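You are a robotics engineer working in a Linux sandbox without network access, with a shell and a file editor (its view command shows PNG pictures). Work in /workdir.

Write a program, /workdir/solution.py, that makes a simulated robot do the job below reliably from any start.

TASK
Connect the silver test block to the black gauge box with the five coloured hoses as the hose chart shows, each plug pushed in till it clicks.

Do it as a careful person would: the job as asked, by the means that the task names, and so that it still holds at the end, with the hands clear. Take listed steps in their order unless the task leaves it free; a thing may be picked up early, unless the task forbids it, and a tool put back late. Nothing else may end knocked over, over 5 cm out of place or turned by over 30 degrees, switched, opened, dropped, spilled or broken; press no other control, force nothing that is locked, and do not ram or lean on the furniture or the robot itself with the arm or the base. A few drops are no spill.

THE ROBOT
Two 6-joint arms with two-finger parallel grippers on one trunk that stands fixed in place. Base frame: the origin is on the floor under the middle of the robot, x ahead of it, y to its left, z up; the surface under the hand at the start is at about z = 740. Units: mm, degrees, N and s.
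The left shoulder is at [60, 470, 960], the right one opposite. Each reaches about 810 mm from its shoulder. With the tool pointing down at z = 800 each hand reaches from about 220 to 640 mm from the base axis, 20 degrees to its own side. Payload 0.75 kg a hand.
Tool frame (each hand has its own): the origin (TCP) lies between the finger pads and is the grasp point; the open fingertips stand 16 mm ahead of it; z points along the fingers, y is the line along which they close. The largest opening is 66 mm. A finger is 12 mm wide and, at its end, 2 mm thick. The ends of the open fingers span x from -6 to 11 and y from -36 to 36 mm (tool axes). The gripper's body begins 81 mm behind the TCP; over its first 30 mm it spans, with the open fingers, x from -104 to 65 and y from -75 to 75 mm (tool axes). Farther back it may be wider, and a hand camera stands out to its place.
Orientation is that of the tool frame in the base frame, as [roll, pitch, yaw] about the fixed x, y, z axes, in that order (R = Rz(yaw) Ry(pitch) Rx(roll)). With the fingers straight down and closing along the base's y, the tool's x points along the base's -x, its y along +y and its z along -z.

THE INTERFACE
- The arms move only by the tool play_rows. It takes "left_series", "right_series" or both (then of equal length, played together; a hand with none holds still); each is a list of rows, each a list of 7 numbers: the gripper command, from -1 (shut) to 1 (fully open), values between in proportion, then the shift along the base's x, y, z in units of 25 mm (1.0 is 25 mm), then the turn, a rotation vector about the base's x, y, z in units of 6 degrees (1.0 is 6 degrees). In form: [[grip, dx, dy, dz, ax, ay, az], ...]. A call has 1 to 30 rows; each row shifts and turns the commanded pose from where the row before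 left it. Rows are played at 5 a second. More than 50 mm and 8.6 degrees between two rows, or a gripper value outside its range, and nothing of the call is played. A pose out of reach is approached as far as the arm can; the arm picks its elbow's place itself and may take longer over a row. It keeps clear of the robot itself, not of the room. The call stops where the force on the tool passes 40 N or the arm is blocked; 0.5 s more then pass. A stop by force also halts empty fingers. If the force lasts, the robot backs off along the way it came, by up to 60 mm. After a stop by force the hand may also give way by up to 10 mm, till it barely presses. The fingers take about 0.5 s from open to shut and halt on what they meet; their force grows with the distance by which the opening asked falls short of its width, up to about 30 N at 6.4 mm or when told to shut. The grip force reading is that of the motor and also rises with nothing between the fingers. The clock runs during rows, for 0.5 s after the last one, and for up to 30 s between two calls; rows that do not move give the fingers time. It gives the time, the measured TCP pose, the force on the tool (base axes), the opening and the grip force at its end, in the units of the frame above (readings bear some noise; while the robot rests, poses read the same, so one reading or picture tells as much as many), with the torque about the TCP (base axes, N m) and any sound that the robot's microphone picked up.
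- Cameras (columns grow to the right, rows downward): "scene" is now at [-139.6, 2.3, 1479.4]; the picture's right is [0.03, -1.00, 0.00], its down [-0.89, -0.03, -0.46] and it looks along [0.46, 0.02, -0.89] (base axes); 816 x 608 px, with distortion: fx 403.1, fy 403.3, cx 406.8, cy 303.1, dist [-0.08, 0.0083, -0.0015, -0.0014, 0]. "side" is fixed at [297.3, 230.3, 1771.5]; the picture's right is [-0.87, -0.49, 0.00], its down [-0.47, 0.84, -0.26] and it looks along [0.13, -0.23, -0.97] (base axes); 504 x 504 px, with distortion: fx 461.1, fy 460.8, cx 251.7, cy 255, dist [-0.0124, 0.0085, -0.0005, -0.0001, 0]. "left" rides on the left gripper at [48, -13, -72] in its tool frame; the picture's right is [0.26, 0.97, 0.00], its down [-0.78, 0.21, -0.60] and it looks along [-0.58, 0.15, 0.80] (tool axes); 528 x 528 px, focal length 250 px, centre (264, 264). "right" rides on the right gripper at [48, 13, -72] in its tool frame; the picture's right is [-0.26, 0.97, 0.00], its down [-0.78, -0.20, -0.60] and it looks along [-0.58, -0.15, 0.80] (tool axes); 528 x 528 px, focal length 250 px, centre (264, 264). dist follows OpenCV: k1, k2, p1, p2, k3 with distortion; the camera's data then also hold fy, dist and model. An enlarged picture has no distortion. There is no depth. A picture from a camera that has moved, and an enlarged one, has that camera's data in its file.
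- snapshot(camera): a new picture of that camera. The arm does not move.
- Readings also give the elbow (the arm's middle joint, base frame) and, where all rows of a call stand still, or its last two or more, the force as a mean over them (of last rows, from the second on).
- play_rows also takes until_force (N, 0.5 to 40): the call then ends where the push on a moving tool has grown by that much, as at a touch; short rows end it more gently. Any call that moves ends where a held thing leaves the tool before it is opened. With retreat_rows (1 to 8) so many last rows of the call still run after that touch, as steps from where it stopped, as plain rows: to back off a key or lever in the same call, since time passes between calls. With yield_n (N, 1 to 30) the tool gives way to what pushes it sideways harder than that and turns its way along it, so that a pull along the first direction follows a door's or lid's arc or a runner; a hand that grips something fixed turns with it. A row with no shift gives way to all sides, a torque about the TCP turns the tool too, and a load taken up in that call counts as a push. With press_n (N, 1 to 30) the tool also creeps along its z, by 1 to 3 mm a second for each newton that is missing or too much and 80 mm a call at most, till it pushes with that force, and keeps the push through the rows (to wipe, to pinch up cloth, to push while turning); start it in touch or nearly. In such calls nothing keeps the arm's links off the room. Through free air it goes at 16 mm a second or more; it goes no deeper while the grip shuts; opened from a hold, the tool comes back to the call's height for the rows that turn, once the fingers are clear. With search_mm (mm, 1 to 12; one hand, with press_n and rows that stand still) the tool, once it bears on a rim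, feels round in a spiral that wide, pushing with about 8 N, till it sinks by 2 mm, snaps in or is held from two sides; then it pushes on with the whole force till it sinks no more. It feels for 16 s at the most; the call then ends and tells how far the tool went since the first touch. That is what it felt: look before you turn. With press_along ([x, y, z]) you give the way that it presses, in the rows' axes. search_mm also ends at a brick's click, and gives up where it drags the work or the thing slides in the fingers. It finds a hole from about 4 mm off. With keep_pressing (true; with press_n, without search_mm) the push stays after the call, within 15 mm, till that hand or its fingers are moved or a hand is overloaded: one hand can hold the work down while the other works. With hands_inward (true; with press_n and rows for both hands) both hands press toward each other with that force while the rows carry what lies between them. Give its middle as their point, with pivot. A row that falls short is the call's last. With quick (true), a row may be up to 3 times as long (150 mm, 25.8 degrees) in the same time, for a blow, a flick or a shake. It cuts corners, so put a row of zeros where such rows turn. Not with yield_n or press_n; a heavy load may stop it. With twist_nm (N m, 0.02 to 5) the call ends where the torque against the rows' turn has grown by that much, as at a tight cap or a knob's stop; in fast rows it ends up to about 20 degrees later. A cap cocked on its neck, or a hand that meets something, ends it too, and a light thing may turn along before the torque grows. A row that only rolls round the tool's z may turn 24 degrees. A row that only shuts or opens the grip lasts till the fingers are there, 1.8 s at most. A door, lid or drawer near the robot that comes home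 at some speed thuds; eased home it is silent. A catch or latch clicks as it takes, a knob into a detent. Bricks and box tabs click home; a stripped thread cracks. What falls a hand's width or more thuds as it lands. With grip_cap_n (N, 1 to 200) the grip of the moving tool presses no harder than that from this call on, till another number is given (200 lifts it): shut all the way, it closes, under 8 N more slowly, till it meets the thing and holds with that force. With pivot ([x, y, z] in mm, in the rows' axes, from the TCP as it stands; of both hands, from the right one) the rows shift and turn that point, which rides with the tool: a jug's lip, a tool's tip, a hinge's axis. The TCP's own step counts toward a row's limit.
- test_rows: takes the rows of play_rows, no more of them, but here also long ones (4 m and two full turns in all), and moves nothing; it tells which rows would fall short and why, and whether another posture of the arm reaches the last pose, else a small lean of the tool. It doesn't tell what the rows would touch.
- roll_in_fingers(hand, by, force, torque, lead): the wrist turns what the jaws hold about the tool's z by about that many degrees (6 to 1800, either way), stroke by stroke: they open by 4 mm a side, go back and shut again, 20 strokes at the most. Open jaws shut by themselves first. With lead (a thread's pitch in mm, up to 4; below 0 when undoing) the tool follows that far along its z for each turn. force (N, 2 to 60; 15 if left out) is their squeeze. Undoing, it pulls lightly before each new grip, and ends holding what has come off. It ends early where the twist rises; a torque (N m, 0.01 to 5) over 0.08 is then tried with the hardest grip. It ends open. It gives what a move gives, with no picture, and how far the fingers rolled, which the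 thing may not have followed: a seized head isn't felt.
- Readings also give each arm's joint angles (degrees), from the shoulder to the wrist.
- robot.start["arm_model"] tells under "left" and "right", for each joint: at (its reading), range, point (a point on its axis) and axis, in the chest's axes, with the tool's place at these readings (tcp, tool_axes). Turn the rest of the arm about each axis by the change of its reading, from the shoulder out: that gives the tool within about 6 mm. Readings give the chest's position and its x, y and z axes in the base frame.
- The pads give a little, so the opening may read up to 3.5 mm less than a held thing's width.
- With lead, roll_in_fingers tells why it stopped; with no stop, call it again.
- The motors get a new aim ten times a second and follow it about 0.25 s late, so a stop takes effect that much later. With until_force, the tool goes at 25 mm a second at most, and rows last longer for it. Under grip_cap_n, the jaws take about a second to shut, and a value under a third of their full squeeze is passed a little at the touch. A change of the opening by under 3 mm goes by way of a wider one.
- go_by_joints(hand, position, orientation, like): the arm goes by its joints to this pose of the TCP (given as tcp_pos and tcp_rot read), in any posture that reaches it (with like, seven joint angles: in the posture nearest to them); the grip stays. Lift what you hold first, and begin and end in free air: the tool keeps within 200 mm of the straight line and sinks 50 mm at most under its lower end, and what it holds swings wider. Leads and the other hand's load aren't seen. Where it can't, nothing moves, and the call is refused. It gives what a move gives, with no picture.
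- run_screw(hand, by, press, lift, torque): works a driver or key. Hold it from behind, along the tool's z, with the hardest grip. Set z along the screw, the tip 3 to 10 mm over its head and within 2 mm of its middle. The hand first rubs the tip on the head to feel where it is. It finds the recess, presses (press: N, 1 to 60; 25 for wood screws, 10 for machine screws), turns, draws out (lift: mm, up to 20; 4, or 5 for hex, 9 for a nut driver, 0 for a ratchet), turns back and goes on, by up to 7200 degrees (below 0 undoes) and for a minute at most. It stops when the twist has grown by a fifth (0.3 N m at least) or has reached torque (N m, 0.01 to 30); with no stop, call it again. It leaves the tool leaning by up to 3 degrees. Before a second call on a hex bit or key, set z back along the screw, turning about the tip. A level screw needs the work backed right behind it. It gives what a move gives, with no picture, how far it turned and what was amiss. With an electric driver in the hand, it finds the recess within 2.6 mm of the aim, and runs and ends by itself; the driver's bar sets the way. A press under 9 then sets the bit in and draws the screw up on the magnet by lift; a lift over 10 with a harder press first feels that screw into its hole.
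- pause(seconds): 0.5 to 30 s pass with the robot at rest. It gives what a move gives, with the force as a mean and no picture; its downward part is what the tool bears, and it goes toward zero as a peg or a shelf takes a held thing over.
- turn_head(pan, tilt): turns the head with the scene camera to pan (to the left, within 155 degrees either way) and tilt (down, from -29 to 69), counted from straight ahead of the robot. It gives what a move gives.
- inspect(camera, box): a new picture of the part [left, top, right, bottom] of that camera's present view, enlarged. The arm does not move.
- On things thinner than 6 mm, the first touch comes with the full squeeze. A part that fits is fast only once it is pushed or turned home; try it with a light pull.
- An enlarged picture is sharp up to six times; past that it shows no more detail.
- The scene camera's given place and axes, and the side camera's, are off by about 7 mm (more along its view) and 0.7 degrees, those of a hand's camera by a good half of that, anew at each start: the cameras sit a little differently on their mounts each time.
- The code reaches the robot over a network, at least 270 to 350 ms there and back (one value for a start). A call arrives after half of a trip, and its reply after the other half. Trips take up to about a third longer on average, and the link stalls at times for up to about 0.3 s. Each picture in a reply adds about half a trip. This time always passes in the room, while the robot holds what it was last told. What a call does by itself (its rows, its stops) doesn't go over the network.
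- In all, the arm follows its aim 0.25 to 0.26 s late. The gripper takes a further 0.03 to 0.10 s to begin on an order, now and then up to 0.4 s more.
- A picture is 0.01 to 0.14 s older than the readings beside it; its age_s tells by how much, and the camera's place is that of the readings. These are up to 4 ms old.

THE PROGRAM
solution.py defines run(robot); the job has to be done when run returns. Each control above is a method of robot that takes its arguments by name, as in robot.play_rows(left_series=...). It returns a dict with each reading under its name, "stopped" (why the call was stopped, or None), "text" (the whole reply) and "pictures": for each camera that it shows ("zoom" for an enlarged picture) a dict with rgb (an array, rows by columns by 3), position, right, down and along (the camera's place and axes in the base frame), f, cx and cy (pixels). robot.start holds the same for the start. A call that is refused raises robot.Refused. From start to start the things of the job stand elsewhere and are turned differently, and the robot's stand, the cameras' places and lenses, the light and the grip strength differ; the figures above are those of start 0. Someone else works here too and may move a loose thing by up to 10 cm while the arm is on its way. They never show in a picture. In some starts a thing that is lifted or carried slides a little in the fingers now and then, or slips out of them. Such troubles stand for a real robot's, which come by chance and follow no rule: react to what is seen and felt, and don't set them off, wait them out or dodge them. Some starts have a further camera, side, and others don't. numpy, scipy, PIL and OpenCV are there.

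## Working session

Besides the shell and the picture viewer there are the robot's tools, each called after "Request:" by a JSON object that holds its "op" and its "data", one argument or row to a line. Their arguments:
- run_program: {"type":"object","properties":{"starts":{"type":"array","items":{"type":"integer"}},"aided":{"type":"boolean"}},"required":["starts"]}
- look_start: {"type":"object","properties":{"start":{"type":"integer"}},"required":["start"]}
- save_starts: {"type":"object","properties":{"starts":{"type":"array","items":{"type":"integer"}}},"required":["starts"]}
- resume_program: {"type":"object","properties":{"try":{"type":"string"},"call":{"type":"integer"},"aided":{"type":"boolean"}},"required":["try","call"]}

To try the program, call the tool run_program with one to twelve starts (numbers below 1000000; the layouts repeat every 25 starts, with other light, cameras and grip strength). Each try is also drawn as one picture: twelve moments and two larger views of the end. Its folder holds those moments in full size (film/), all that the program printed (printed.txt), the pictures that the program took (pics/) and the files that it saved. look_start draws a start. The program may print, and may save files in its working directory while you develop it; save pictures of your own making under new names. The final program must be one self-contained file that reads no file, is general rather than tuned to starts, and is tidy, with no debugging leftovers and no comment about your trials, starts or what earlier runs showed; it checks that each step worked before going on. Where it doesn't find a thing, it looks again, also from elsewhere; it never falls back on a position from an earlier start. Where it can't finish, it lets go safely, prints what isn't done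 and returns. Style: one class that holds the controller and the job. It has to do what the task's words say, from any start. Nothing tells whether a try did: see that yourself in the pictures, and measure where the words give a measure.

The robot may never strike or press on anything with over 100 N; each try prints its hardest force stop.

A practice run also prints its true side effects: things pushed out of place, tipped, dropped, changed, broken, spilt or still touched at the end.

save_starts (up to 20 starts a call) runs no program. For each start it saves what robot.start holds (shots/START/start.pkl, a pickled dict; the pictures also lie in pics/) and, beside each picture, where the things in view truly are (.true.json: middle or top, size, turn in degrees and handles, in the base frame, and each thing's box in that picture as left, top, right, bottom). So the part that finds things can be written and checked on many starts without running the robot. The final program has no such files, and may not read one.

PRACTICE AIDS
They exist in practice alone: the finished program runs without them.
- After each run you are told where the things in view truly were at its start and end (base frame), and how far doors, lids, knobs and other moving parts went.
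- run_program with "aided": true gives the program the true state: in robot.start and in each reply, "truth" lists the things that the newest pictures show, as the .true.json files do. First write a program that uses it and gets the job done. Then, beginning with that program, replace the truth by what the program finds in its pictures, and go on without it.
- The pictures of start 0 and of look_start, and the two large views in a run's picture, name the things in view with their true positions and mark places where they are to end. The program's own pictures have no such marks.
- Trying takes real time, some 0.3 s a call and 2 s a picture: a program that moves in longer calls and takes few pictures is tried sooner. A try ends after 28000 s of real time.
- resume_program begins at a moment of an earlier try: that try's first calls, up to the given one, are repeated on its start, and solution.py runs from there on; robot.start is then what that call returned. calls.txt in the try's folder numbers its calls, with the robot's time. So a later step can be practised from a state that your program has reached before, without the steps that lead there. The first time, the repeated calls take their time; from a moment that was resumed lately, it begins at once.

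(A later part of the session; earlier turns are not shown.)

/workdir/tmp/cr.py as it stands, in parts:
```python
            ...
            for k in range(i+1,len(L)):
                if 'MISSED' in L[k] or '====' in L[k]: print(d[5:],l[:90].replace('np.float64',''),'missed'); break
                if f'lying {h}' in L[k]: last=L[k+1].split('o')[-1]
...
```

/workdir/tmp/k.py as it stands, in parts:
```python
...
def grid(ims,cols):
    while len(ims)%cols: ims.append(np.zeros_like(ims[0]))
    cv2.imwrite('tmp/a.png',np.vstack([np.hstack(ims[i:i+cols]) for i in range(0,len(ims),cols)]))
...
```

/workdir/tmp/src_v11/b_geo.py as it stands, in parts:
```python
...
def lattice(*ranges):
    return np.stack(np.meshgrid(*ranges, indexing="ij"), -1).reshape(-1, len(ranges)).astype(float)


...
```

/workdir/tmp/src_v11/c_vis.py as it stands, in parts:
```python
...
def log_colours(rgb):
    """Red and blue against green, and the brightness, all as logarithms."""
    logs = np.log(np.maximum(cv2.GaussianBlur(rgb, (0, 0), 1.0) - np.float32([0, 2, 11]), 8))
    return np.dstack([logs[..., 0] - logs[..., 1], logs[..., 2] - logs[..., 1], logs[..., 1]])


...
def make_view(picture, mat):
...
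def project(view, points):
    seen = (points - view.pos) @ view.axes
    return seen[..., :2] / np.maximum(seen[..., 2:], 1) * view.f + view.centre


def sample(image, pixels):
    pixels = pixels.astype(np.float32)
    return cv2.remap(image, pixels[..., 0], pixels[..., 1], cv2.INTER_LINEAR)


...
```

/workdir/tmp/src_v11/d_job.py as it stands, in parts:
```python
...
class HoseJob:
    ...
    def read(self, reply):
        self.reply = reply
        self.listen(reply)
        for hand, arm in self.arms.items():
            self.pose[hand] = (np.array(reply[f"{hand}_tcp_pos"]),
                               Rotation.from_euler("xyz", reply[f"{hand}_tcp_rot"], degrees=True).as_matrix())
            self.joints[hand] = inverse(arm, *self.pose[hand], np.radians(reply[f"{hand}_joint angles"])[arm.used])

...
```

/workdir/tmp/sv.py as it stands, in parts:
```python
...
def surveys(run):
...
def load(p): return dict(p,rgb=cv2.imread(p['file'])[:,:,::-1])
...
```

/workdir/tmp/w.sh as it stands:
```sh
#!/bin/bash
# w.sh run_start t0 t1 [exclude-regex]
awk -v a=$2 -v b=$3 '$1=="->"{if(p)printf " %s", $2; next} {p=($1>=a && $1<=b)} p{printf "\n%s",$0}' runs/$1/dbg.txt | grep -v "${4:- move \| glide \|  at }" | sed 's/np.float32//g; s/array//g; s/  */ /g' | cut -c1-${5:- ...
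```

View /workdir/tmp/b.png

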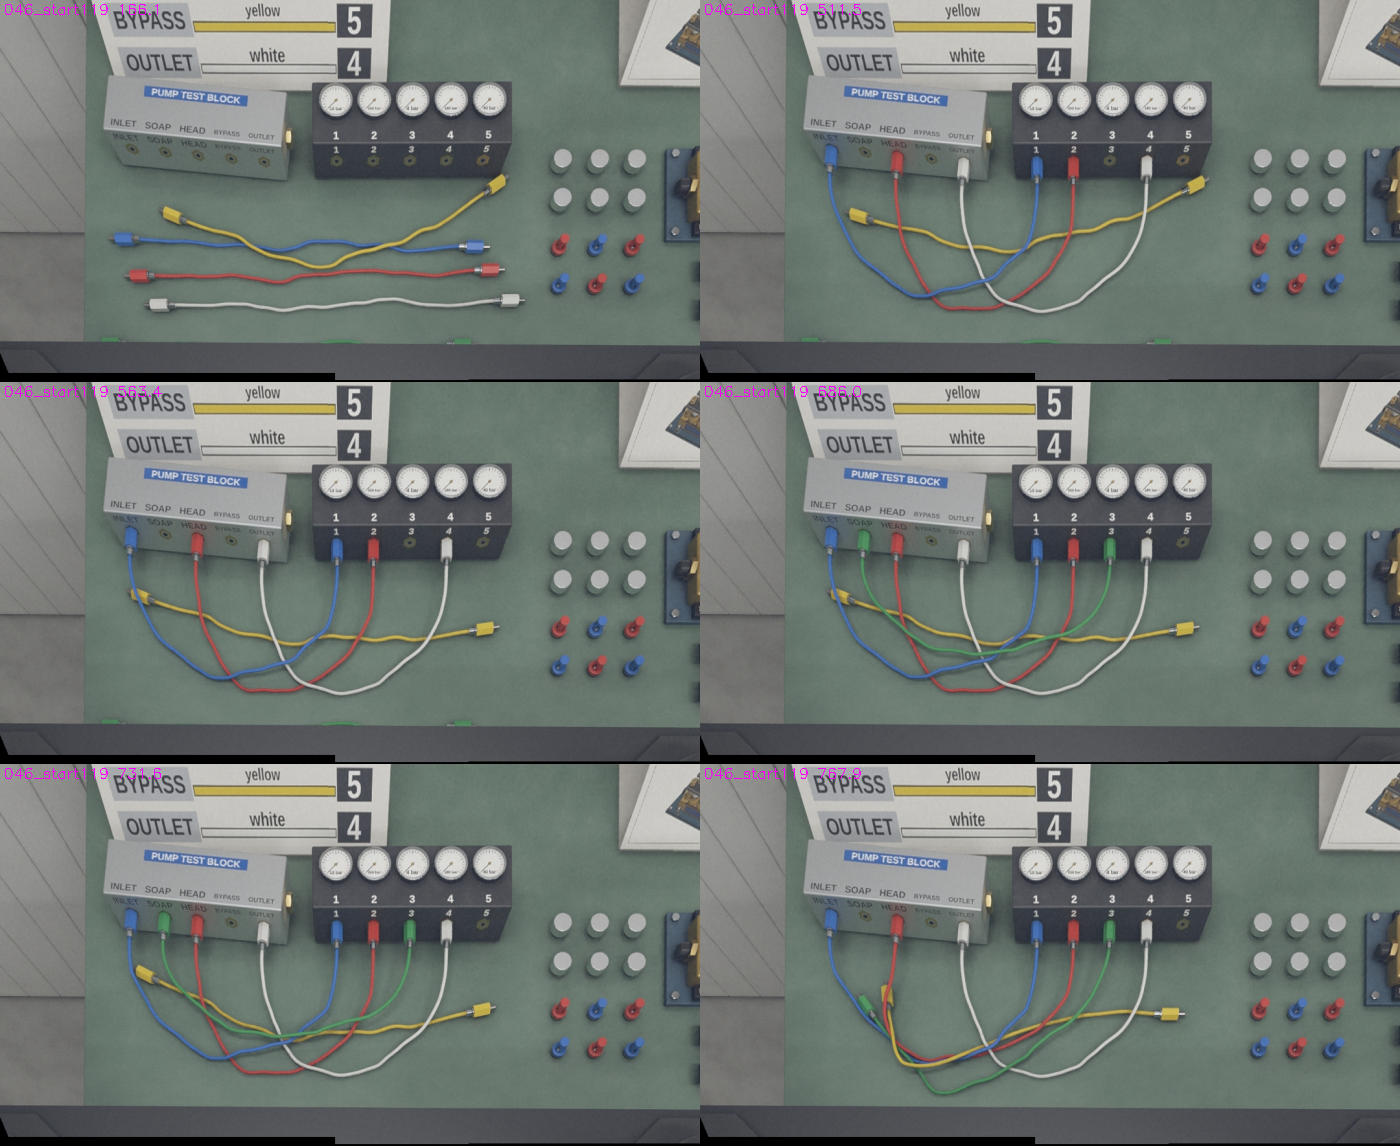

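View /workdir/tmp/a.png

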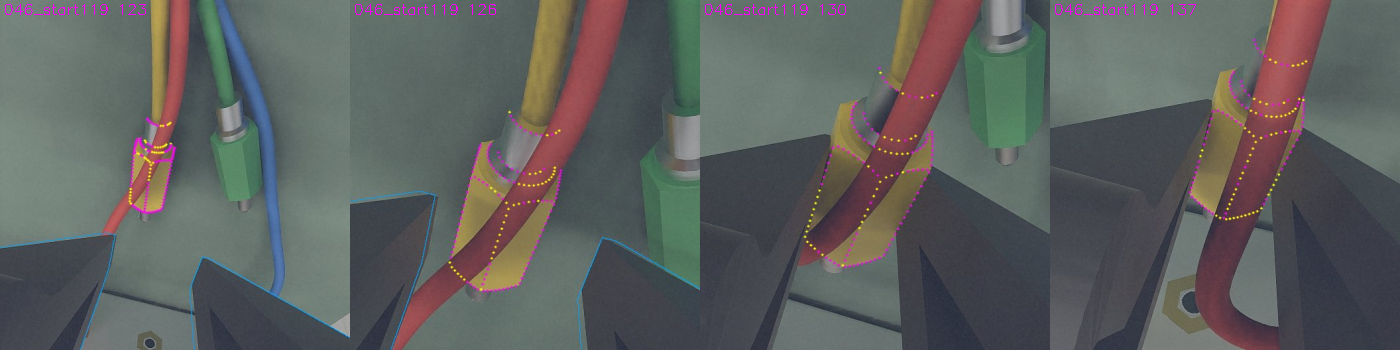

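```bash
cd /workdir; tmp/w.sh 046_start119 686 760 'glide\|slide\|press\|box \|grasp' 200 | tail -60; grep -a "order" runs/046_start119/dbg.txt | sed 's/np.float64//g'
```

```text
686.0 move left [300 470 980] err [ 3.1 -2.7 8.4] [ 0.5 -0.64 0.3 ]
686.0 move right [ 300 -470 980] err [ 3.5 3.9 14.8] [ 0.13 -1.84 -0.59]
686.0 hose yellow 574 ['blue', 'green', 'red', 'white'] [('right', ([ 368., -209.]), -90.0, (1.4), []), ('left', ([421., 323.]), 70.0, (1.16), ['blue'])]
686.0 order ('yellow',) []
686.0 ==== connect yellow
695.9 move right [ 366.32 -184.37 823.5 ] err [-3.32 -3.33 -7. ] [-1.6 0.83 -0.05]
695.9 move left [415.52 320.19 823.5 ] err [-3.32 1.91 -7. ] [ 1.14 0.76 -0.34]
695.9 spot right [(([ 7.68, -5.63]), -80.0, (1.31), (0.83))]
695.9 lying right [ 372.83 -203.46 746.15] [-1.17 1.54 -3.43] yaw -78.69 rel [14.95 10.8 70.36] 22.42 q 0.73 o111
695.9 lying right [ 372.83 -203.03 746.64] [-1.17 1.97 -2.94] yaw 101.29 rel [15.15 10.79 69.75] -22.87 q 0.60 o112
695.9 spot left [(([-13.65, -6.29]), 70.0, (1.22), (0.67))]
695.9 lying left [406.01 327.9 743.75] [-0.99 -0.1 -4.12] yaw 69.06 rel [24.73 5.54 67.61] 25.69 q 0.65 o113
695.9 lying left [405.91 327.38 744.16] [-1.09 -0.62 -3.71] yaw -111.12 rel [25.04 5.46 67.03] -25.71 q 0.48 o114
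695.9 CROWDED left 0 {0: np.float64(124.0), 12: np.float64(344.0), 24: np.float64(465.0)}
702.7 move right [ 370.54 -192. 777.03] err [-1.04 -0.9 -0.93] [0.3 0.34 0.27]
702.7 move left [402.48 318.7 775.26] err [-1.38 1.1 0.34] [-0.09 0.03 0.74]
702.7 lying right [ 370.34 -202.96 745.82] [-2.5 0.5 -0.33] yaw -78.29 rel [ 3.08 -0.8 30.99] 21.93 q 0.76 o115
702.7 lying left [410.1 329.73 743.84] [4.1 1.83 0.1 ] yaw 69.35 rel [-2.01 -5.39 33.53] 21.53 q 0.66 o116
714.0 move right [ 369.68 -199.81 756.39] err [ 0.32 -0.29 1.61] [ 0.14 0.03 -0.31]
714.0 move left [409.15 327.2 756.55] err [ 3.65 -0.8 2.15] [-0.19 -0.33 -0.18]
714.0 lying right [ 369.5 -202.61 745.68] [-0.83 0.35 -0.14] yaw -78.51 rel [ 3.56 -0.76 11.47] 21.94 q 0.66 o117
714.0 lying left [416.79 329.33 744.84] [ 6.69 -0.4 0.99] yaw 62.00 rel [ 0.09 -2.91 14.07] 22.07 q 0.66 o118
720.6 move right [ 367.18 -185.83 802.4 ] err [ 1.32 0.73 -2.6 ] [-0.29 -0.06 0. ]
720.6 move left [409.03 312.01 806.36] err [ -7.03 4.19 -10.46] [0.56 1.5 0.87]
720.6 held right [ 3.83 -0.55 10.94] pitch 22.00 yaw 0.03 q 0.69 gap 15.80 o119
720.6 held left [ 3.88 0.35 20.18] pitch 26.55 yaw -1.81 q 0.69 gap 13.90 o120
720.6 BADHOLD left
723.8 move right [ 369.17 -195.63 762.4 ] err [-0.87 -0.27 2.2 ] [ 0.21 -0.05 0.34]
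723.8 move left [413.72 320.83 765.85] err [-0.32 -0.93 1.55] [-0.13 -0.05 0.07]
727.8 move right [ 364.35 -177.5 813.8 ] err [ 0.75 0.6 -1.7 ] [-0.27 0.32 -0.35]
727.8 move left [407.82 302.57 818.37] err [0.68 1.53 0.03] [ 0.25 -0.19 -0.03]
727.8 MISSED ['left']
731.6 move left [300 470 980] err [ 2.1 -3.8 5.9] [-1.2 0.07 0.31]
731.6 move right [ 300 -470 980] err [2.5 6.3 9. ] [ 1.84 0.56 -0.31]
731.6 hose yellow 571 ['blue', 'green', 'red', 'white'] [('right', ([ 370., -205.]), -80.0, (1.39), []), ('left', ([427., 317.]), 65.0, (1.36), [])]
731.6 order ('yellow',) []
731.6 ==== connect yellow
731.6 FETCH left yellow [376. 208.] 114.18 12.73
739.5 move left [366.28 207.57 823.5 ] err [-2.68 5.43 -6.8 ] [ 1.22 0.4 -0.14]
739.5 take left [-9.34 -7.95] 48.90 21.47
742.1 move left [365.71 210.64 786.6 ] err [-0.71 -0.84 -0.5 ] [0.13 0.15 0.14]
742.1 take left [ 0.54 -1.11] 49.84 21.95
744.6 move left [366.26 209.52 763.6 ] err [ 0.64 -0.72 1. ] [-0.46 -0.39 -0.04]
755.4 took 3.70 [2.8, -3.3, 2.2] [ 2.74 -2.02 1.2 ]
755.4 LAY left [290.17 217.55 748.5 ] 80.00
758.4 move left [289.82 228.84 793.5 ] err [19.88 4.16 5.9 ] [ 0.22 -2.24 -0.29]
758.4 HEARD pop call 527
179.8 order ('red', 'white', 'blue', 'yellow', 'green') [(-0.1), (0.1), (1.8), (-0.3), (0.8), (0.3), (-0.2), (9.8), (-0.5), (2.5)]
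292.4 order ('white', 'blue', 'yellow', 'green') [(0.8), (0.3), (-0.2), (9.8), (-0.5), (2.5)]
414.4 order ('blue', 'yellow', 'green') [(9.8), (-0.5), (2.5)]
524.8 order ('yellow', 'green') [(2.5)]
575.3 order ('green', 'yellow') [(2.3)]
686.0 order ('yellow',) []
731.6 order ('yellow',) []
767.9 order ('yellow', 'green') [(16.5)]
```

```bash
cd /workdir; python3 tmp/sv.py 3 560 046_start107:25,232,342,456,567,680,772,806,840,879,921,961; cp tmp/a.png tmp/b.png; tmp/w.sh 046_start107 680 965 'glide\|slide\|press\|box \|grasp\| move ' 180 | tail -90
```

```text
700.3 lying left [420.8 298.75 750.63] [-2.35 -1.33 -0.87] yaw 73.36 rel [ 3.77 1.74 11.61] 22.38 q 0.77 o128
707.4 held right [ 2.6 -0.45 10.17] pitch 24.49 yaw -0.38 q 0.73 gap 15.60 o129
707.4 held left [ 3.51 0.45 11.04] pitch 22.05 yaw 0.80 q 0.71 gap 16.00 o130
721.0 held right [ 3.45 -0.43 9.99] pitch -3.25 yaw -1.43 q 0.64 gap 15.60 o131
721.0 BADHOLD right
721.0 NOSOCKET right
726.7 held left [ 3.6 0.44 11. ] pitch 20.18 yaw 0.99 q 0.74 gap 16.00 o132
726.7 socket left q 0.67 shown 0.85 sd [0.95 0.06 0.38] [0.59 1.32 1.08] rel [60.33 -5.32 1.5 ] o133
726.7 at [549.51 255.54 779.94] [-1.91 -2.86 -0.4 ] skew [-0.38 4.08 -6.9 ]
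729.5 held left [ 3.63 0.44 10.98] pitch 20.20 yaw 0.92 q 0.72 gap 15.60 o134
729.5 socket left q 0.66 shown 1.00 sd [0.39 0.04 0.18] [0.44 0.64 0.64] rel [47.86 3.18 -1.09] o135
729.5 at [550.57 257.84 779.84] [ 1.05 2.3 -0.09] skew [-0.04 3.66 -6.91]
733.4 held left [ 3.65 0.44 10.95] pitch 20.21 yaw 0.82 q 0.71 gap 15.60 o136
733.4 socket left q 0.58 shown 0.79 sd [0.26 0.03 0.13] [0.36 0.48 0.45] rel [34.29 1.74 0.21] o137
733.4 at [550.65 258.24 779.78] [ 0.08 0.4 -0.06] skew [ 0.3 3.66 -6.93]
739.6 lined [57.3 -0.01 0.16] q [ 30.16 34.8 96.67 -26.9 31.38 52.03]
750.1 HEARD snap call 474
752.7 RESULT blue left lean [22. 0.] stuck 7.09 seated True click True [11.71 1.35 -0.17]
756.6 LAY right [310. -90. 748.5] -80.00
772.5 hose blue 534 ['green', 'yellow'] [('right', ([ 356., -135.]), -145.0, (1.4), [])]
772.5 order ('blue',) []
772.5 ==== connect blue
772.5 test_rows: right hand would fall short: row 1 (row 1: joint 6 at its end (1 is at the shoulder); short by 55.0 mm and 14.0 degrees; another posture of the arm reaches the las
772.5 test_rows: right hand would fall short: row 1 (row 1: joint 6 at its end (1 is at the shoulder); short by 28.0 mm and 7.0 degrees; another posture of the arm reaches the last
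772.5 test_rows: right hand would fall short: row 1 (row 1: joint 6 at its end (1 is at the shoulder); short by 9.0 mm and 2.0 degrees; another posture of the arm reaches the last 
772.5 test_rows: right hand would fall short: row 1 (row 1: joint 6 at its end (1 is at the shoulder); short by 55.0 mm and 14.0 degrees; another posture of the arm reaches the las
772.5 test_rows: right hand would fall short: row 1 (row 1: joint 6 at its end (1 is at the shoulder); short by 28.0 mm and 7.0 degrees; another posture of the arm reaches the last
772.5 test_rows: right hand would fall short: row 1 (row 1: joint 6 at its end (1 is at the shoulder); short by 9.0 mm and 2.0 degrees; another posture of the arm reaches the last 
789.8 spot right [(([-13.64, 0.17]), -90.0, (1.01), (0.9)), (([-10.64, 39.17]), -40.0, (0.89), (1.0))]
789.8 lying right [ 329.6 -137.04 730.94] [-15.4 -3.04 -19. ] yaw -103.08 rel [ 3.69 -17.94 85.41] 14.43 q 0.32 o138
789.8 lying right [ 340.1 -131.17 744.5 ] [-4.9 2.83 -5.45] yaw 77.53 rel [ 8.46 -16.46 67.99] -25.44 q 0.33 o139
789.8 lying right [ 326.3 -136.4 737.13] [-18.7 -2.4 -12.82] yaw -141.86 rel [ -1.14 -20.28 80.84] 37.23 q 0.31 o140
789.8 lying right [352.74 -88.62 748.29] [ 4.74 6.38 -1.66] yaw -29.01 rel [ 37.98 -43.83 48.88] -15.87 q 0.22 o141
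789.8 lying right [341.26 -94.76 737.2 ] [ -6.74 0.24 -12.74] yaw 140.40 rel [ 31.25 -45.6 64.49] 4.94 q 0.21 o142
789.8 lying right [ 365.76 -103.75 766.66] [17.76 -8.75 16.71] yaw -135.99 rel [ 31.7 -23.7 31.81] 31.41 q 0.16 o143
796.3 MISSED ['right']
806.5 hose blue 535 ['green', 'yellow'] [('right', ([ 356., -135.]), -145.0, (1.4), [])]
806.5 order ('blue',) []
806.5 ==== connect blue
806.5 test_rows: right hand would fall short: row 1 (row 1: joint 6 at its end (1 is at the shoulder); short by 55.0 mm and 14.0 degrees; another posture of the arm reaches the las
806.5 test_rows: right hand would fall short: row 1 (row 1: joint 6 at its end (1 is at the shoulder); short by 30.0 mm and 7.0 degrees; another posture of the arm reaches the last
806.5 test_rows: right hand would fall short: row 1 (row 1: joint 6 at its end (1 is at the shoulder); short by 10.0 mm and 2.0 degrees; another posture of the arm reaches the last
806.5 test_rows: right hand would fall short: row 1 (row 1: joint 6 at its end (1 is at the shoulder); short by 55.0 mm and 14.0 degrees; another posture of the arm reaches the las
806.5 test_rows: right hand would fall short: row 1 (row 1: joint 6 at its end (1 is at the shoulder); short by 30.0 mm and 7.0 degrees; another posture of the arm reaches the last
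806.5 test_rows: right hand would fall short: row 1 (row 1: joint 6 at its end (1 is at the shoulder); short by 10.0 mm and 2.0 degrees; another posture of the arm reaches the last
824.0 spot right [(([-13.64, -1.83]), -95.0, (1.01), (0.99)), (([-7.64, 35.17]), -50.0, (0.86), (1.0))]
824.0 lying right [ 334.72 -134.5 736.83] [-10.28 1.5 -13.12] yaw -105.76 rel [ 7.91 -16.33 79.78] 23.61 q 0.31 o144
824.0 lying right [ 342.07 -130.87 745.56] [-2.93 5.13 -4.39] yaw 71.75 rel [ 11.38 -14.88 68.41] -28.04 q 0.33 o145
824.0 lying right [ 333.42 -134.85 745.44] [-11.58 1.15 -4.51] yaw -140.41 rel [ 3. -16.64 72.59] 34.38 q 0.35 o146
824.0 lying right [340.82 -93.5 738.88] [-10.18 5.5 -11.07] yaw -41.96 rel [ 32.56 -46.21 64.88] -11.41 q 0.17 o147
824.0 lying right [ 343.63 -102.85 731.53] [ -7.37 -3.85 -18.42] yaw 116.94 rel [ 33.06 -37.1 73. ] -12.99 q 0.22 o148
824.0 lying right [ 368.94 -107.16 773.21] [17.94 -8.16 23.26] yaw -141.54 rel [ 31.26 -18.18 27.88] 22.54 q 0.17 o149
830.5 MISSED ['right']
840.8 hose blue 535 ['green', 'yellow'] [('right', ([ 356., -135.]), -145.0, (1.4), [])]
840.8 order ('blue',) []
840.8 ==== connect blue
840.8 test_rows: right hand would fall short: row 1 (row 1: joint 6 at its end (1 is at the shoulder); short by 55.0 mm and 14.0 degrees; another posture of the arm reaches the las
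840.8 test_rows: right hand would fall short: row 1 (row 1: joint 6 at its end (1 is at the shoulder); short by 30.0 mm and 7.0 degrees; another posture of the arm reaches the last
840.8 test_rows: right hand would fall short: row 1 (row 1: joint 6 at its end (1 is at the shoulder); short by 9.0 mm and 2.0 degrees; another posture of the arm reaches the last 
840.8 FETCH right blue [374. -74.] 122.20 21.00
851.1 take right [-28.08 -13. ] 111.03 22.00
854.3 take right [-4.07 -0.29] 97.32 22.00
871.4 took 0.00 [-3.9, -6.8, 1.4] [ 2.52 2.63 -0.58]
871.4 FUMBLED
879.5 hose blue 505 ['green', 'yellow'] [('right', ([ 373., -145.]), -135.0, (1.39), [])]
879.5 order ('blue',) []
879.5 ==== connect blue
879.5 test_rows: right hand would fall short: row 1 (row 1: joint 6 at its end (1 is at the shoulder); short by 22.0 mm and 5.0 degrees; no clear posture reaches the last pose from
879.5 FETCH right blue [370. -74.] 95.94 22.00
889.7 take right [-24.16 -3.17] 98.17 22.00
893.3 take right [-9.72 3.7 ] -105.17 22.00
909.4 took 3.10 [3.1, 6.5, 4.1] [0.9 3.04 1.92]
909.4 LAY right [323.34 14.48 748.5 ] -80.00
911.3 STOPPED stopped in row 4 (right hand): the held thing left the tool; the commanded pose is now the measured one
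921.2 hose blue 509 ['green', 'yellow'] [('right', ([ 392., -142.]), -55.0, (1.16), [])]
921.2 order ('blue',) []
921.2 ==== connect blue
931.0 spot right [(([-12.64, -0.83]), -40.0, (1.07), (0.83))]
931.0 lying right [ 386.54 -153.54 730.31] [ 4.54 -11.54 -19.64] yaw -38.24 rel [20.09 -8.06 82.22] 33.52 q 0.32 o150
931.0 lying right [ 380.09 -135.06 752.89] [-1.91 6.94 2.94] yaw 131.90 rel [27.58 -3.44 53.66] -29.73 q 0.32 o151
931.0 lying right [ 386.73 -142.01 754.72] [ 4.73 -0.01 4.78] yaw -46.55 rel [18.18 -2.01 55.97] 30.27 q 0.28 o152
937.2 MISSED ['right']
940.7 hose blue 511 ['green', 'yellow'] [('right', ([ 392., -142.]), -55.0, (1.16), [])]
940.7 order ('blue',) []
940.7 ==== connect blue
950.6 spot right [(([-9.64, -3.83]), -40.0, (1.09), (1.0))]
950.6 lying right [ 387.41 -154.98 729.1 ] [ 2.41 -9.98 -20.84] yaw -39.13 rel [16.67 -7.8 82.01] 35.16 q 0.32 o153
950.6 lying right [ 376.57 -131.32 758.32] [-8.43 13.68 8.37] yaw 138.86 rel [27.6 -3.73 44.67] -23.28 q 0.30 o154
950.6 lying right [ 388.68 -159.87 720.65] [ 3.68 -14.87 -29.29] yaw -52.31 rel [15.94 -9.37 91.7 ] 32.53 q 0.29 o155
956.6 MISSED ['right']
```

View /workdir/tmp/b.png

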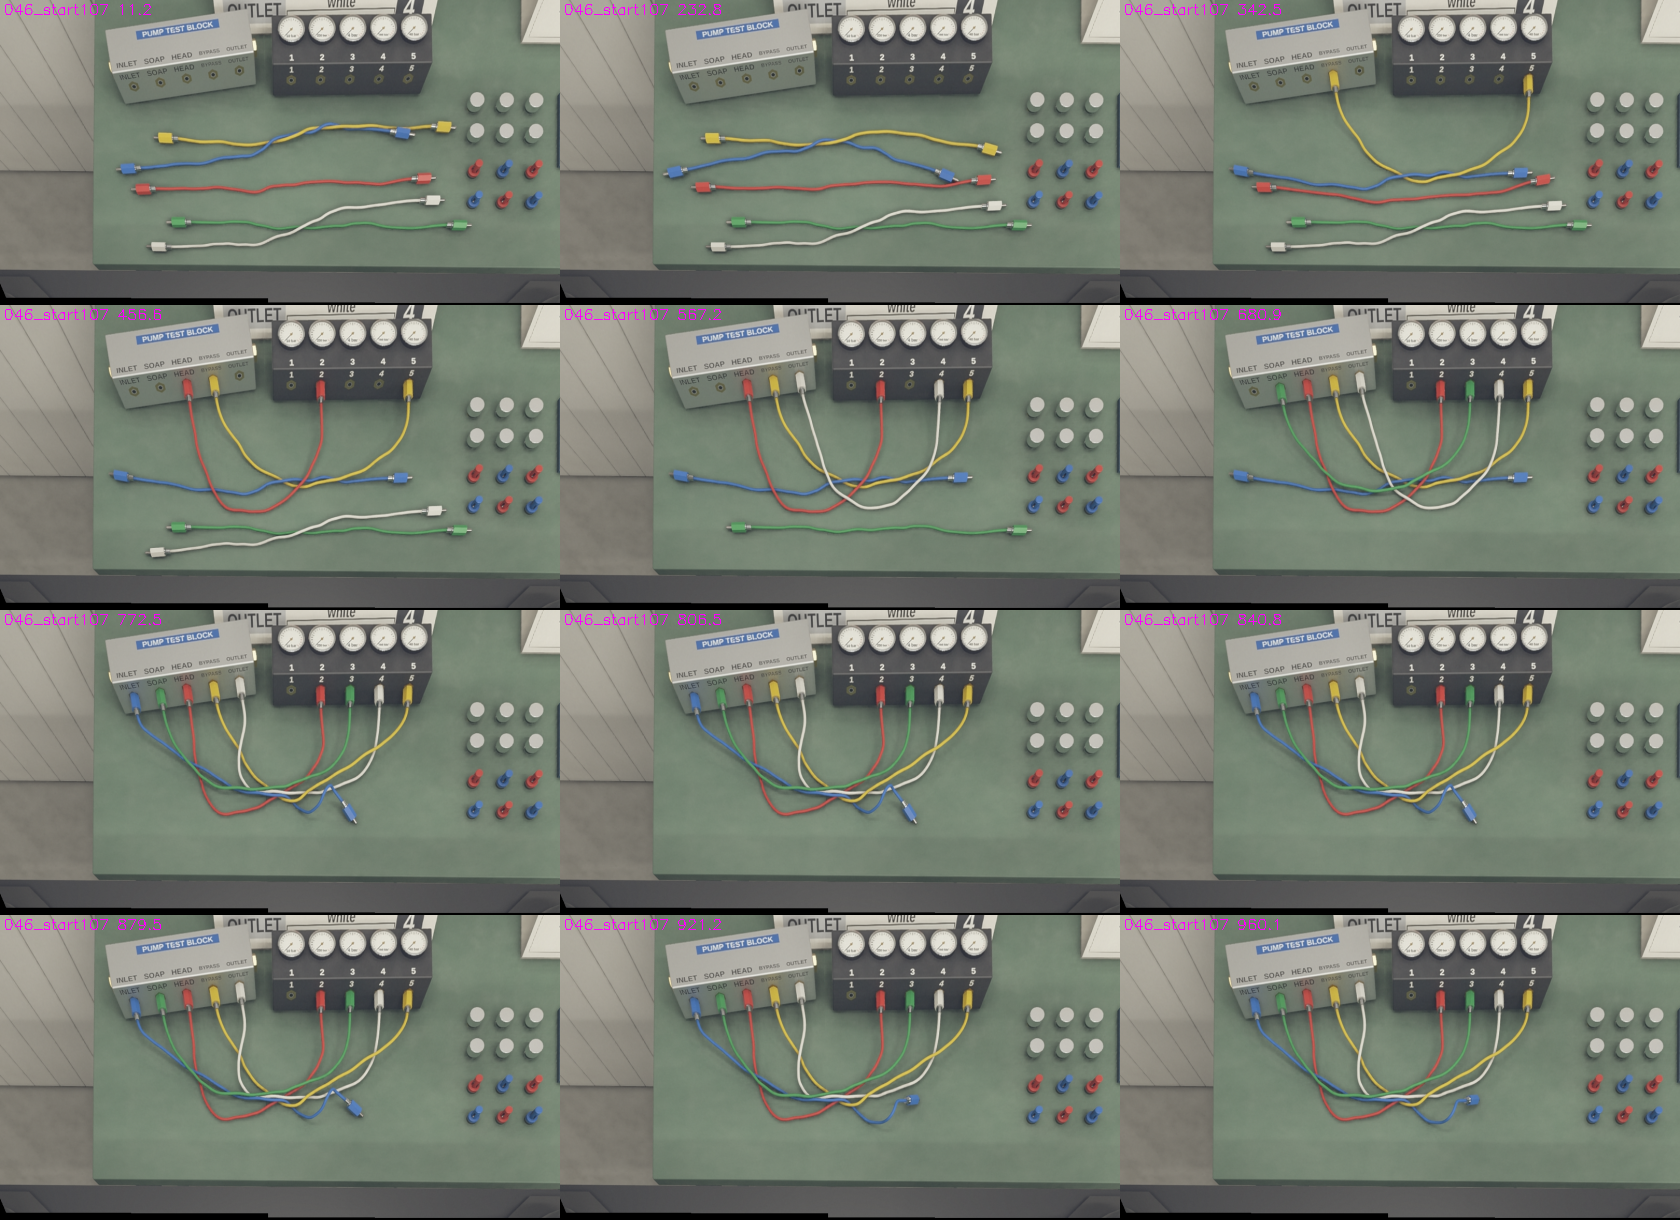

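```bash
cd /workdir; grep -a "twist\|UNTW\|LAY\|order\| hose [yb]" runs/046_start107/dbg.txt | sed 's/np.float64//g; s/np.float32//g; s/array//g; s/  */ /g' | awk '$1<345' | cut -c1-170; cat tmp/sv.py; ls runs/046_start107/pics | head -20
```

```text
 20.9 hose blue 584 ['yellow'] [('right', ([ 491., -238.]), -100.0, (1.4), []), ('left', ([423., 293.]), 90.0, (1.39), [])]
 20.9 hose yellow 577 ['blue'] [('left', ([482., 222.]), 90.0, (1.4), []), ('right', ([ 503., -317.]), -95.0, (1.37), [])]
 20.9 twist blue yellow right [ 503.6 -120. ] [ 502. -234.] [-5.61 0.07] 118.67 [ 456.61 -225.08 748.5 ] -114.09 120.17
 20.9 twist blue yellow left [492. -38.] [474. 20.] [6.07 2.14] 338.12 [481.84 289.81 748.5 ] 91.78 2.82
 55.9 UNTWIST blue right
 55.9 LAY right [ 456.61 -225.08 748.5 ] -114.09
 70.0 hose blue 583 ['yellow'] [('right', ([ 463., -230.]), -110.0, (1.4), []), ('left', ([421., 301.]), 100.0, (1.39), [])]
 70.0 hose yellow 591 ['blue'] [('left', ([481., 229.]), 85.0, (1.39), []), ('right', ([ 519., -308.]), -75.0, (1.38), [])]
 70.0 twist blue yellow left [482. -28.] [472. 28.] [6.59 1.19] 334.61 [479.15 296.56 748.5 ] 90.50 4.21
 70.0 twist yellow blue right [488. -76.] [ 482.8 -154. ] [-3.33 0. ] 234.06 [ 416.38 -291.45 748.5 ] -108.39 79.21
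 93.7 UNTWIST yellow right
 93.7 LAY right [ 416.38 -291.45 748.5 ] -108.39
108.1 hose blue 579 ['yellow'] [('right', ([ 469., -227.]), -100.0, (1.4), []), ('left', ([419., 306.]), 100.0, (1.39), [])]
108.1 hose yellow 556 ['blue'] [('right', ([ 420., -296.]), -105.0, (1.4), []), ('left', ([481., 237.]), 85.0, (1.39), [])]
108.1 twist blue yellow right [483.6 -32. ] [485.2 -70. ] [-6.51 0.22] 195.55 [ 399.61 -202.07 748.5 ] -116.28 85.25
108.1 twist blue yellow left [485.2 -26. ] [474. 36.] [5.12 1.27] 338.54 [477.88 302.3 748.5 ] 91.28 64.86
132.6 UNTWIST blue right
132.6 LAY right [ 399.61 -202.07 748.5 ] -116.28
147.4 hose blue 580 ['yellow'] [('right', ([ 405., -205.]), -115.0, (1.4), []), ('left', ([416., 318.]), 100.0, (1.39), [])]
147.4 hose yellow 553 ['blue'] [('right', ([ 422., -294.]), -105.0, (1.4), []), ('left', ([481., 244.]), 90.0, (1.39), [])]
147.4 twist blue yellow left [473.2 -20. ] [470. 48.] [5.65 0.12] 342.81 [510.24 310.45 748.5 ] 83.61 -18.91
147.4 twist yellow blue right [470. 44.] [471.2 -24. ] [-5.45 0. ] 341.39 [ 367.22 -270.79 748.5 ] -108.08 88.10
171.9 UNTWIST yellow right
171.9 LAY right [ 367.22 -270.79 748.5 ] -108.08
185.8 hose blue 584 ['yellow'] [('left', ([416., 317.]), 100.0, (1.4), []), ('right', ([ 410., -209.]), -110.0, (1.34), ['yellow'])]
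185.8 hose yellow 566 ['blue'] [('right', ([ 374., -274.]), -115.0, (1.39), []), ('left', ([481., 245.]), 90.0, (1.39), [])]
185.8 twist blue yellow left [473.6 -16. ] [472. 48.] [4.9 0.19] 337.94 [508.93 309.9 748.5 ] 83.81 -18.64
185.8 twist yellow blue right [472. 44.] [ 432. -144.] [ 2. -1.18] 332.76 [ 454.39 -278.29 748.5 ] -93.13 123.90
219.7 UNTWIST yellow right
219.7 LAY right [ 454.39 -278.29 748.5 ] -93.13
232.8 hose blue 582 ['yellow'] [('right', ([ 409., -207.]), -115.0, (1.4), []), ('left', ([416., 317.]), 100.0, (1.39), [])]
232.8 hose yellow 577 ['blue'] [('left', ([482., 245.]), 90.0, (1.39), []), ('right', ([ 460., -290.]), -105.0, (1.39), [])]
232.8 order ('yellow', 'red', 'blue', 'white', 'green') [(-0.2), (18.2), (-0.5), (-0.5), (0.2), (-0.2), (-0.2), (-0.4), (4.7), (0.0)]
342.5 hose blue 560 ['yellow'] [('right', ([ 415., -234.]), -80.0, (1.4), []), ('left', ([419., 306.]), 85.0, (1.36), [])]
342.5 order ('red', 'white', 'green', 'blue') [(-0.2), (-0.2), (0.1), (0.0), (0.8), (0.3)]
# sv.py cols width run:t ... : survey top views (x up, y left) at the surveys nearest those times
exec(open('tmp/k.py').read())
import json
def surveys(run):
    am,log=pickle.load(open(f'runs/{run}/log.pkl','rb'))
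    Z=sorted(glob.glob(f'runs/{run}/pics/*_zoom.png'),key=lambda p:int(p.split('/')[-1].split('_')[0]))
    out=[];k=0;t=0
    for n,kw,r in log:
        t=r.get('t',t)
        if n=='inspect':
            if kw['camera']=='scene':
                p=dict(r['pics']['zoom'],file=Z[k])
                if out and out[-1][0]==t: out[-1][1].append(p)
                else: out.append((t,[p]))
            k+=1
    return out
def load(p): return dict(p,rgb=cv2.imread(p['file'])[:,:,::-1])
if __name__=='__main__':
    ims=[]
    for a in sys.argv[3:]:
        run,ts=a.split(':'); S=surveys(run)
        for t in ts.split(','):
            tt,P=min(S,key=lambda s:abs(s[0]-float(t))); V=[make_view(load(p),0) for p in P]
            for v in V: v.tones=v.rgb
            im=top_view(V,LYING_Z)[::-1,::-1,::-1]; im=np.clip(255*(im/255)**0.8,0,255).astype('uint8')
            w=int(sys.argv[2]); im=cv2.resize(im,(w,w*MAP_SIZE[0]//MAP_SIZE[1]),interpolation=cv2.INTER_AREA); cv2.putText(im,f'{run} {tt}',(3,14),0,0.5,(255,0,255)); ims.append(im)
    grid(ims,int(sys.argv[1]))
000_left.json
000_left.png
000_right.json
000_right.png
000_scene.json
000_scene.png
000_side.json
000_side.png
002_left.json
002_left.png
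003_right.json
003_right.png
007_scene.json
007_scene.png
008_zoom.json
008_zoom.png
009_zoom.json
009_zoom.png
012_left.json
012_left.png
```

```bash
cd /workdir; cat > tmp/svz.py <<'E'
# svz.py cols scale x0,x1,y0,y1 run:t,t : enlarged part of the survey top views
import sys
A=sys.argv[1:]; sys.argv=sys.argv[:1]
src=open('tmp/sv.py').read().split("if __name__")[0]; exec(src)
cols=int(A[0]); sc=float(A[1]); x0,x1,y0,y1=map(int,A[2].split(','))
ims=[]
for a in A[3:]:
    run,ts=a.split(':'); S=surveys(run)
    for t in ts.split(','):
        tt,P=min(S,key=lambda s:abs(s[0]-float(t))); V=[make_view(load(p),0) for p in P]
        n,m=int((x1-x0)*sc),int((y1-y0)*sc)
        cells=lattice(x1-np.arange(n)/sc,y1-np.arange(m)/sc,[HOSE_Z]).reshape(n,m,3)
        im=np.zeros((n,m,3),np.float32)
        for v in V:
            px=project(v,cells); seen=sample(v.clear,px)>0.99; im[seen]=sample(v.rgb,px)[seen]
        im=np.ascontiguousarray(np.clip(255*(im[:,:,::-1]/255)**0.8,0,255).astype('uint8')); cv2.putText(im,f'{run} {tt}',(3,14),0,0.5,(255,0,255)); ims.append(im)
grid(ims,cols)
E
python3 tmp/svz.py 1 2.0 350,540,-340,250 046_start107:11,70,108,147
```

```text
(no output)
```

View /workdir/tmp/a.png

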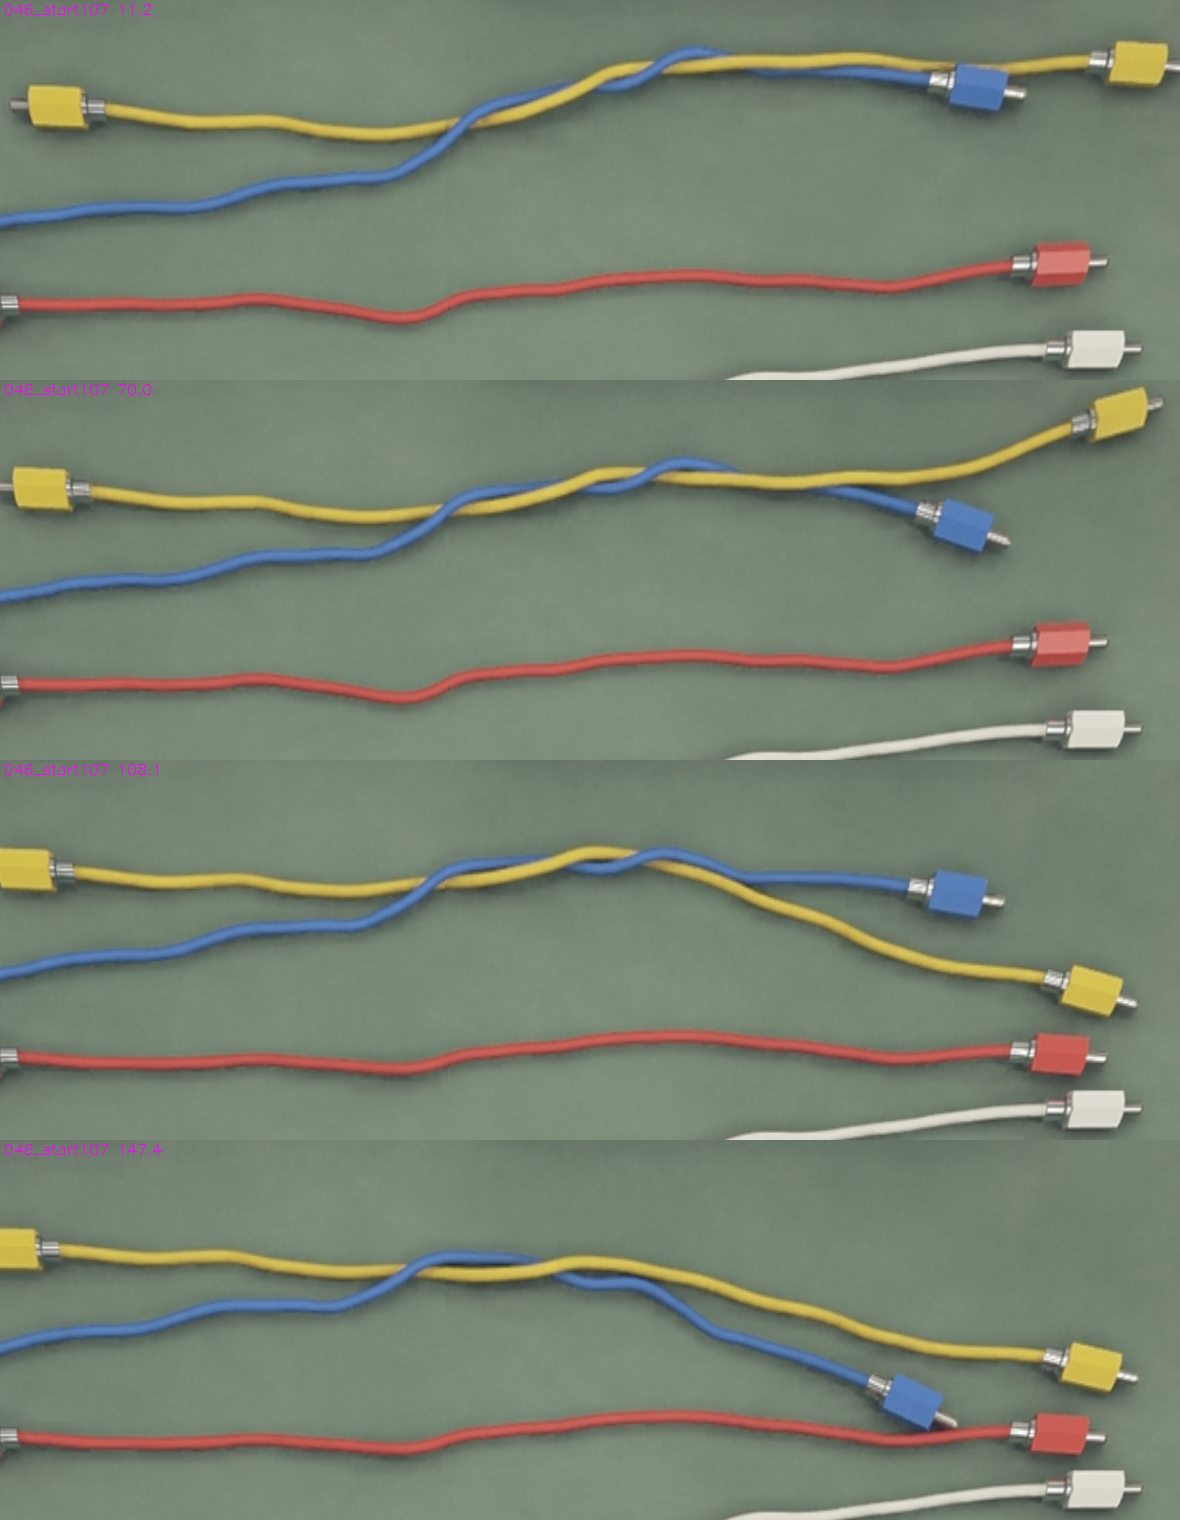

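```bash
cd /workdir; python3 tmp/svz.py 1 2.0 340,520,-340,250 046_start107:185,232,342; cat tmp/sv11.py; cat tmp/sv10.py; ls tmp/sc | wc -l; ls tmp/sc | cut -d_ -f1 | sort | uniq -c; du -sh tmp/sc runs; df -h . | tail -1
```

```text
exec(open('tmp/sv6.py').read().split("if __name__")[0])
for f in sorted(glob.glob('tmp/sc/'+sys.argv[1]))[int(sys.argv[2])::int(sys.argv[3])]:
    j,V=job_of(f); H={c:j.find_hose(c) for c in COLOURS if j.open_ends(c)}; H={c:h for c,h in H.items() if h}
    if not H: continue
    x=[f'{c}:'+('LOAD'+','.join(h.load-set(h.under)) if h.load-set(h.under) else '')+(f'BRINK{h.hanging}' if h.slipping else '') for c,h in H.items() if h.load-set(h.under) or h.slipping]
    if x:
        j.next_hose(H); print(f[7:-4],x,' => ',''.join(c[0] for c in LOG[-1][1]),flush=True)
# cache chosen runs: sv10.py run_start ...
exec(open('tmp/sv.py').read().split("if __name__")[0])
for run in sys.argv[1:]:
    mat=None
    for t,P in surveys(run):
        P=[load(p) for p in P]
        if len(P)<2: continue
        if mat is None: mat=mat_colour(P[1])
        V=[make_view(p,mat) for p in P]
        boxes={h:find_box(V,h) for h in HANDS}
        for v in V: v.rgb=v.rgb.astype('uint8'); v.tones=v.tones.astype('float16'); v.clear=None
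        pickle.dump((V,boxes),open(f'tmp/sc/{run}_{t:04.0f}.pkl','wb'))
356
     65 024
    104 027
      6 033
     96 039
     32 040
     45 042
      8 044
3.0G	tmp/sc
6.0G	runs
/dev/vda        252G   11G   71G  14% /
```

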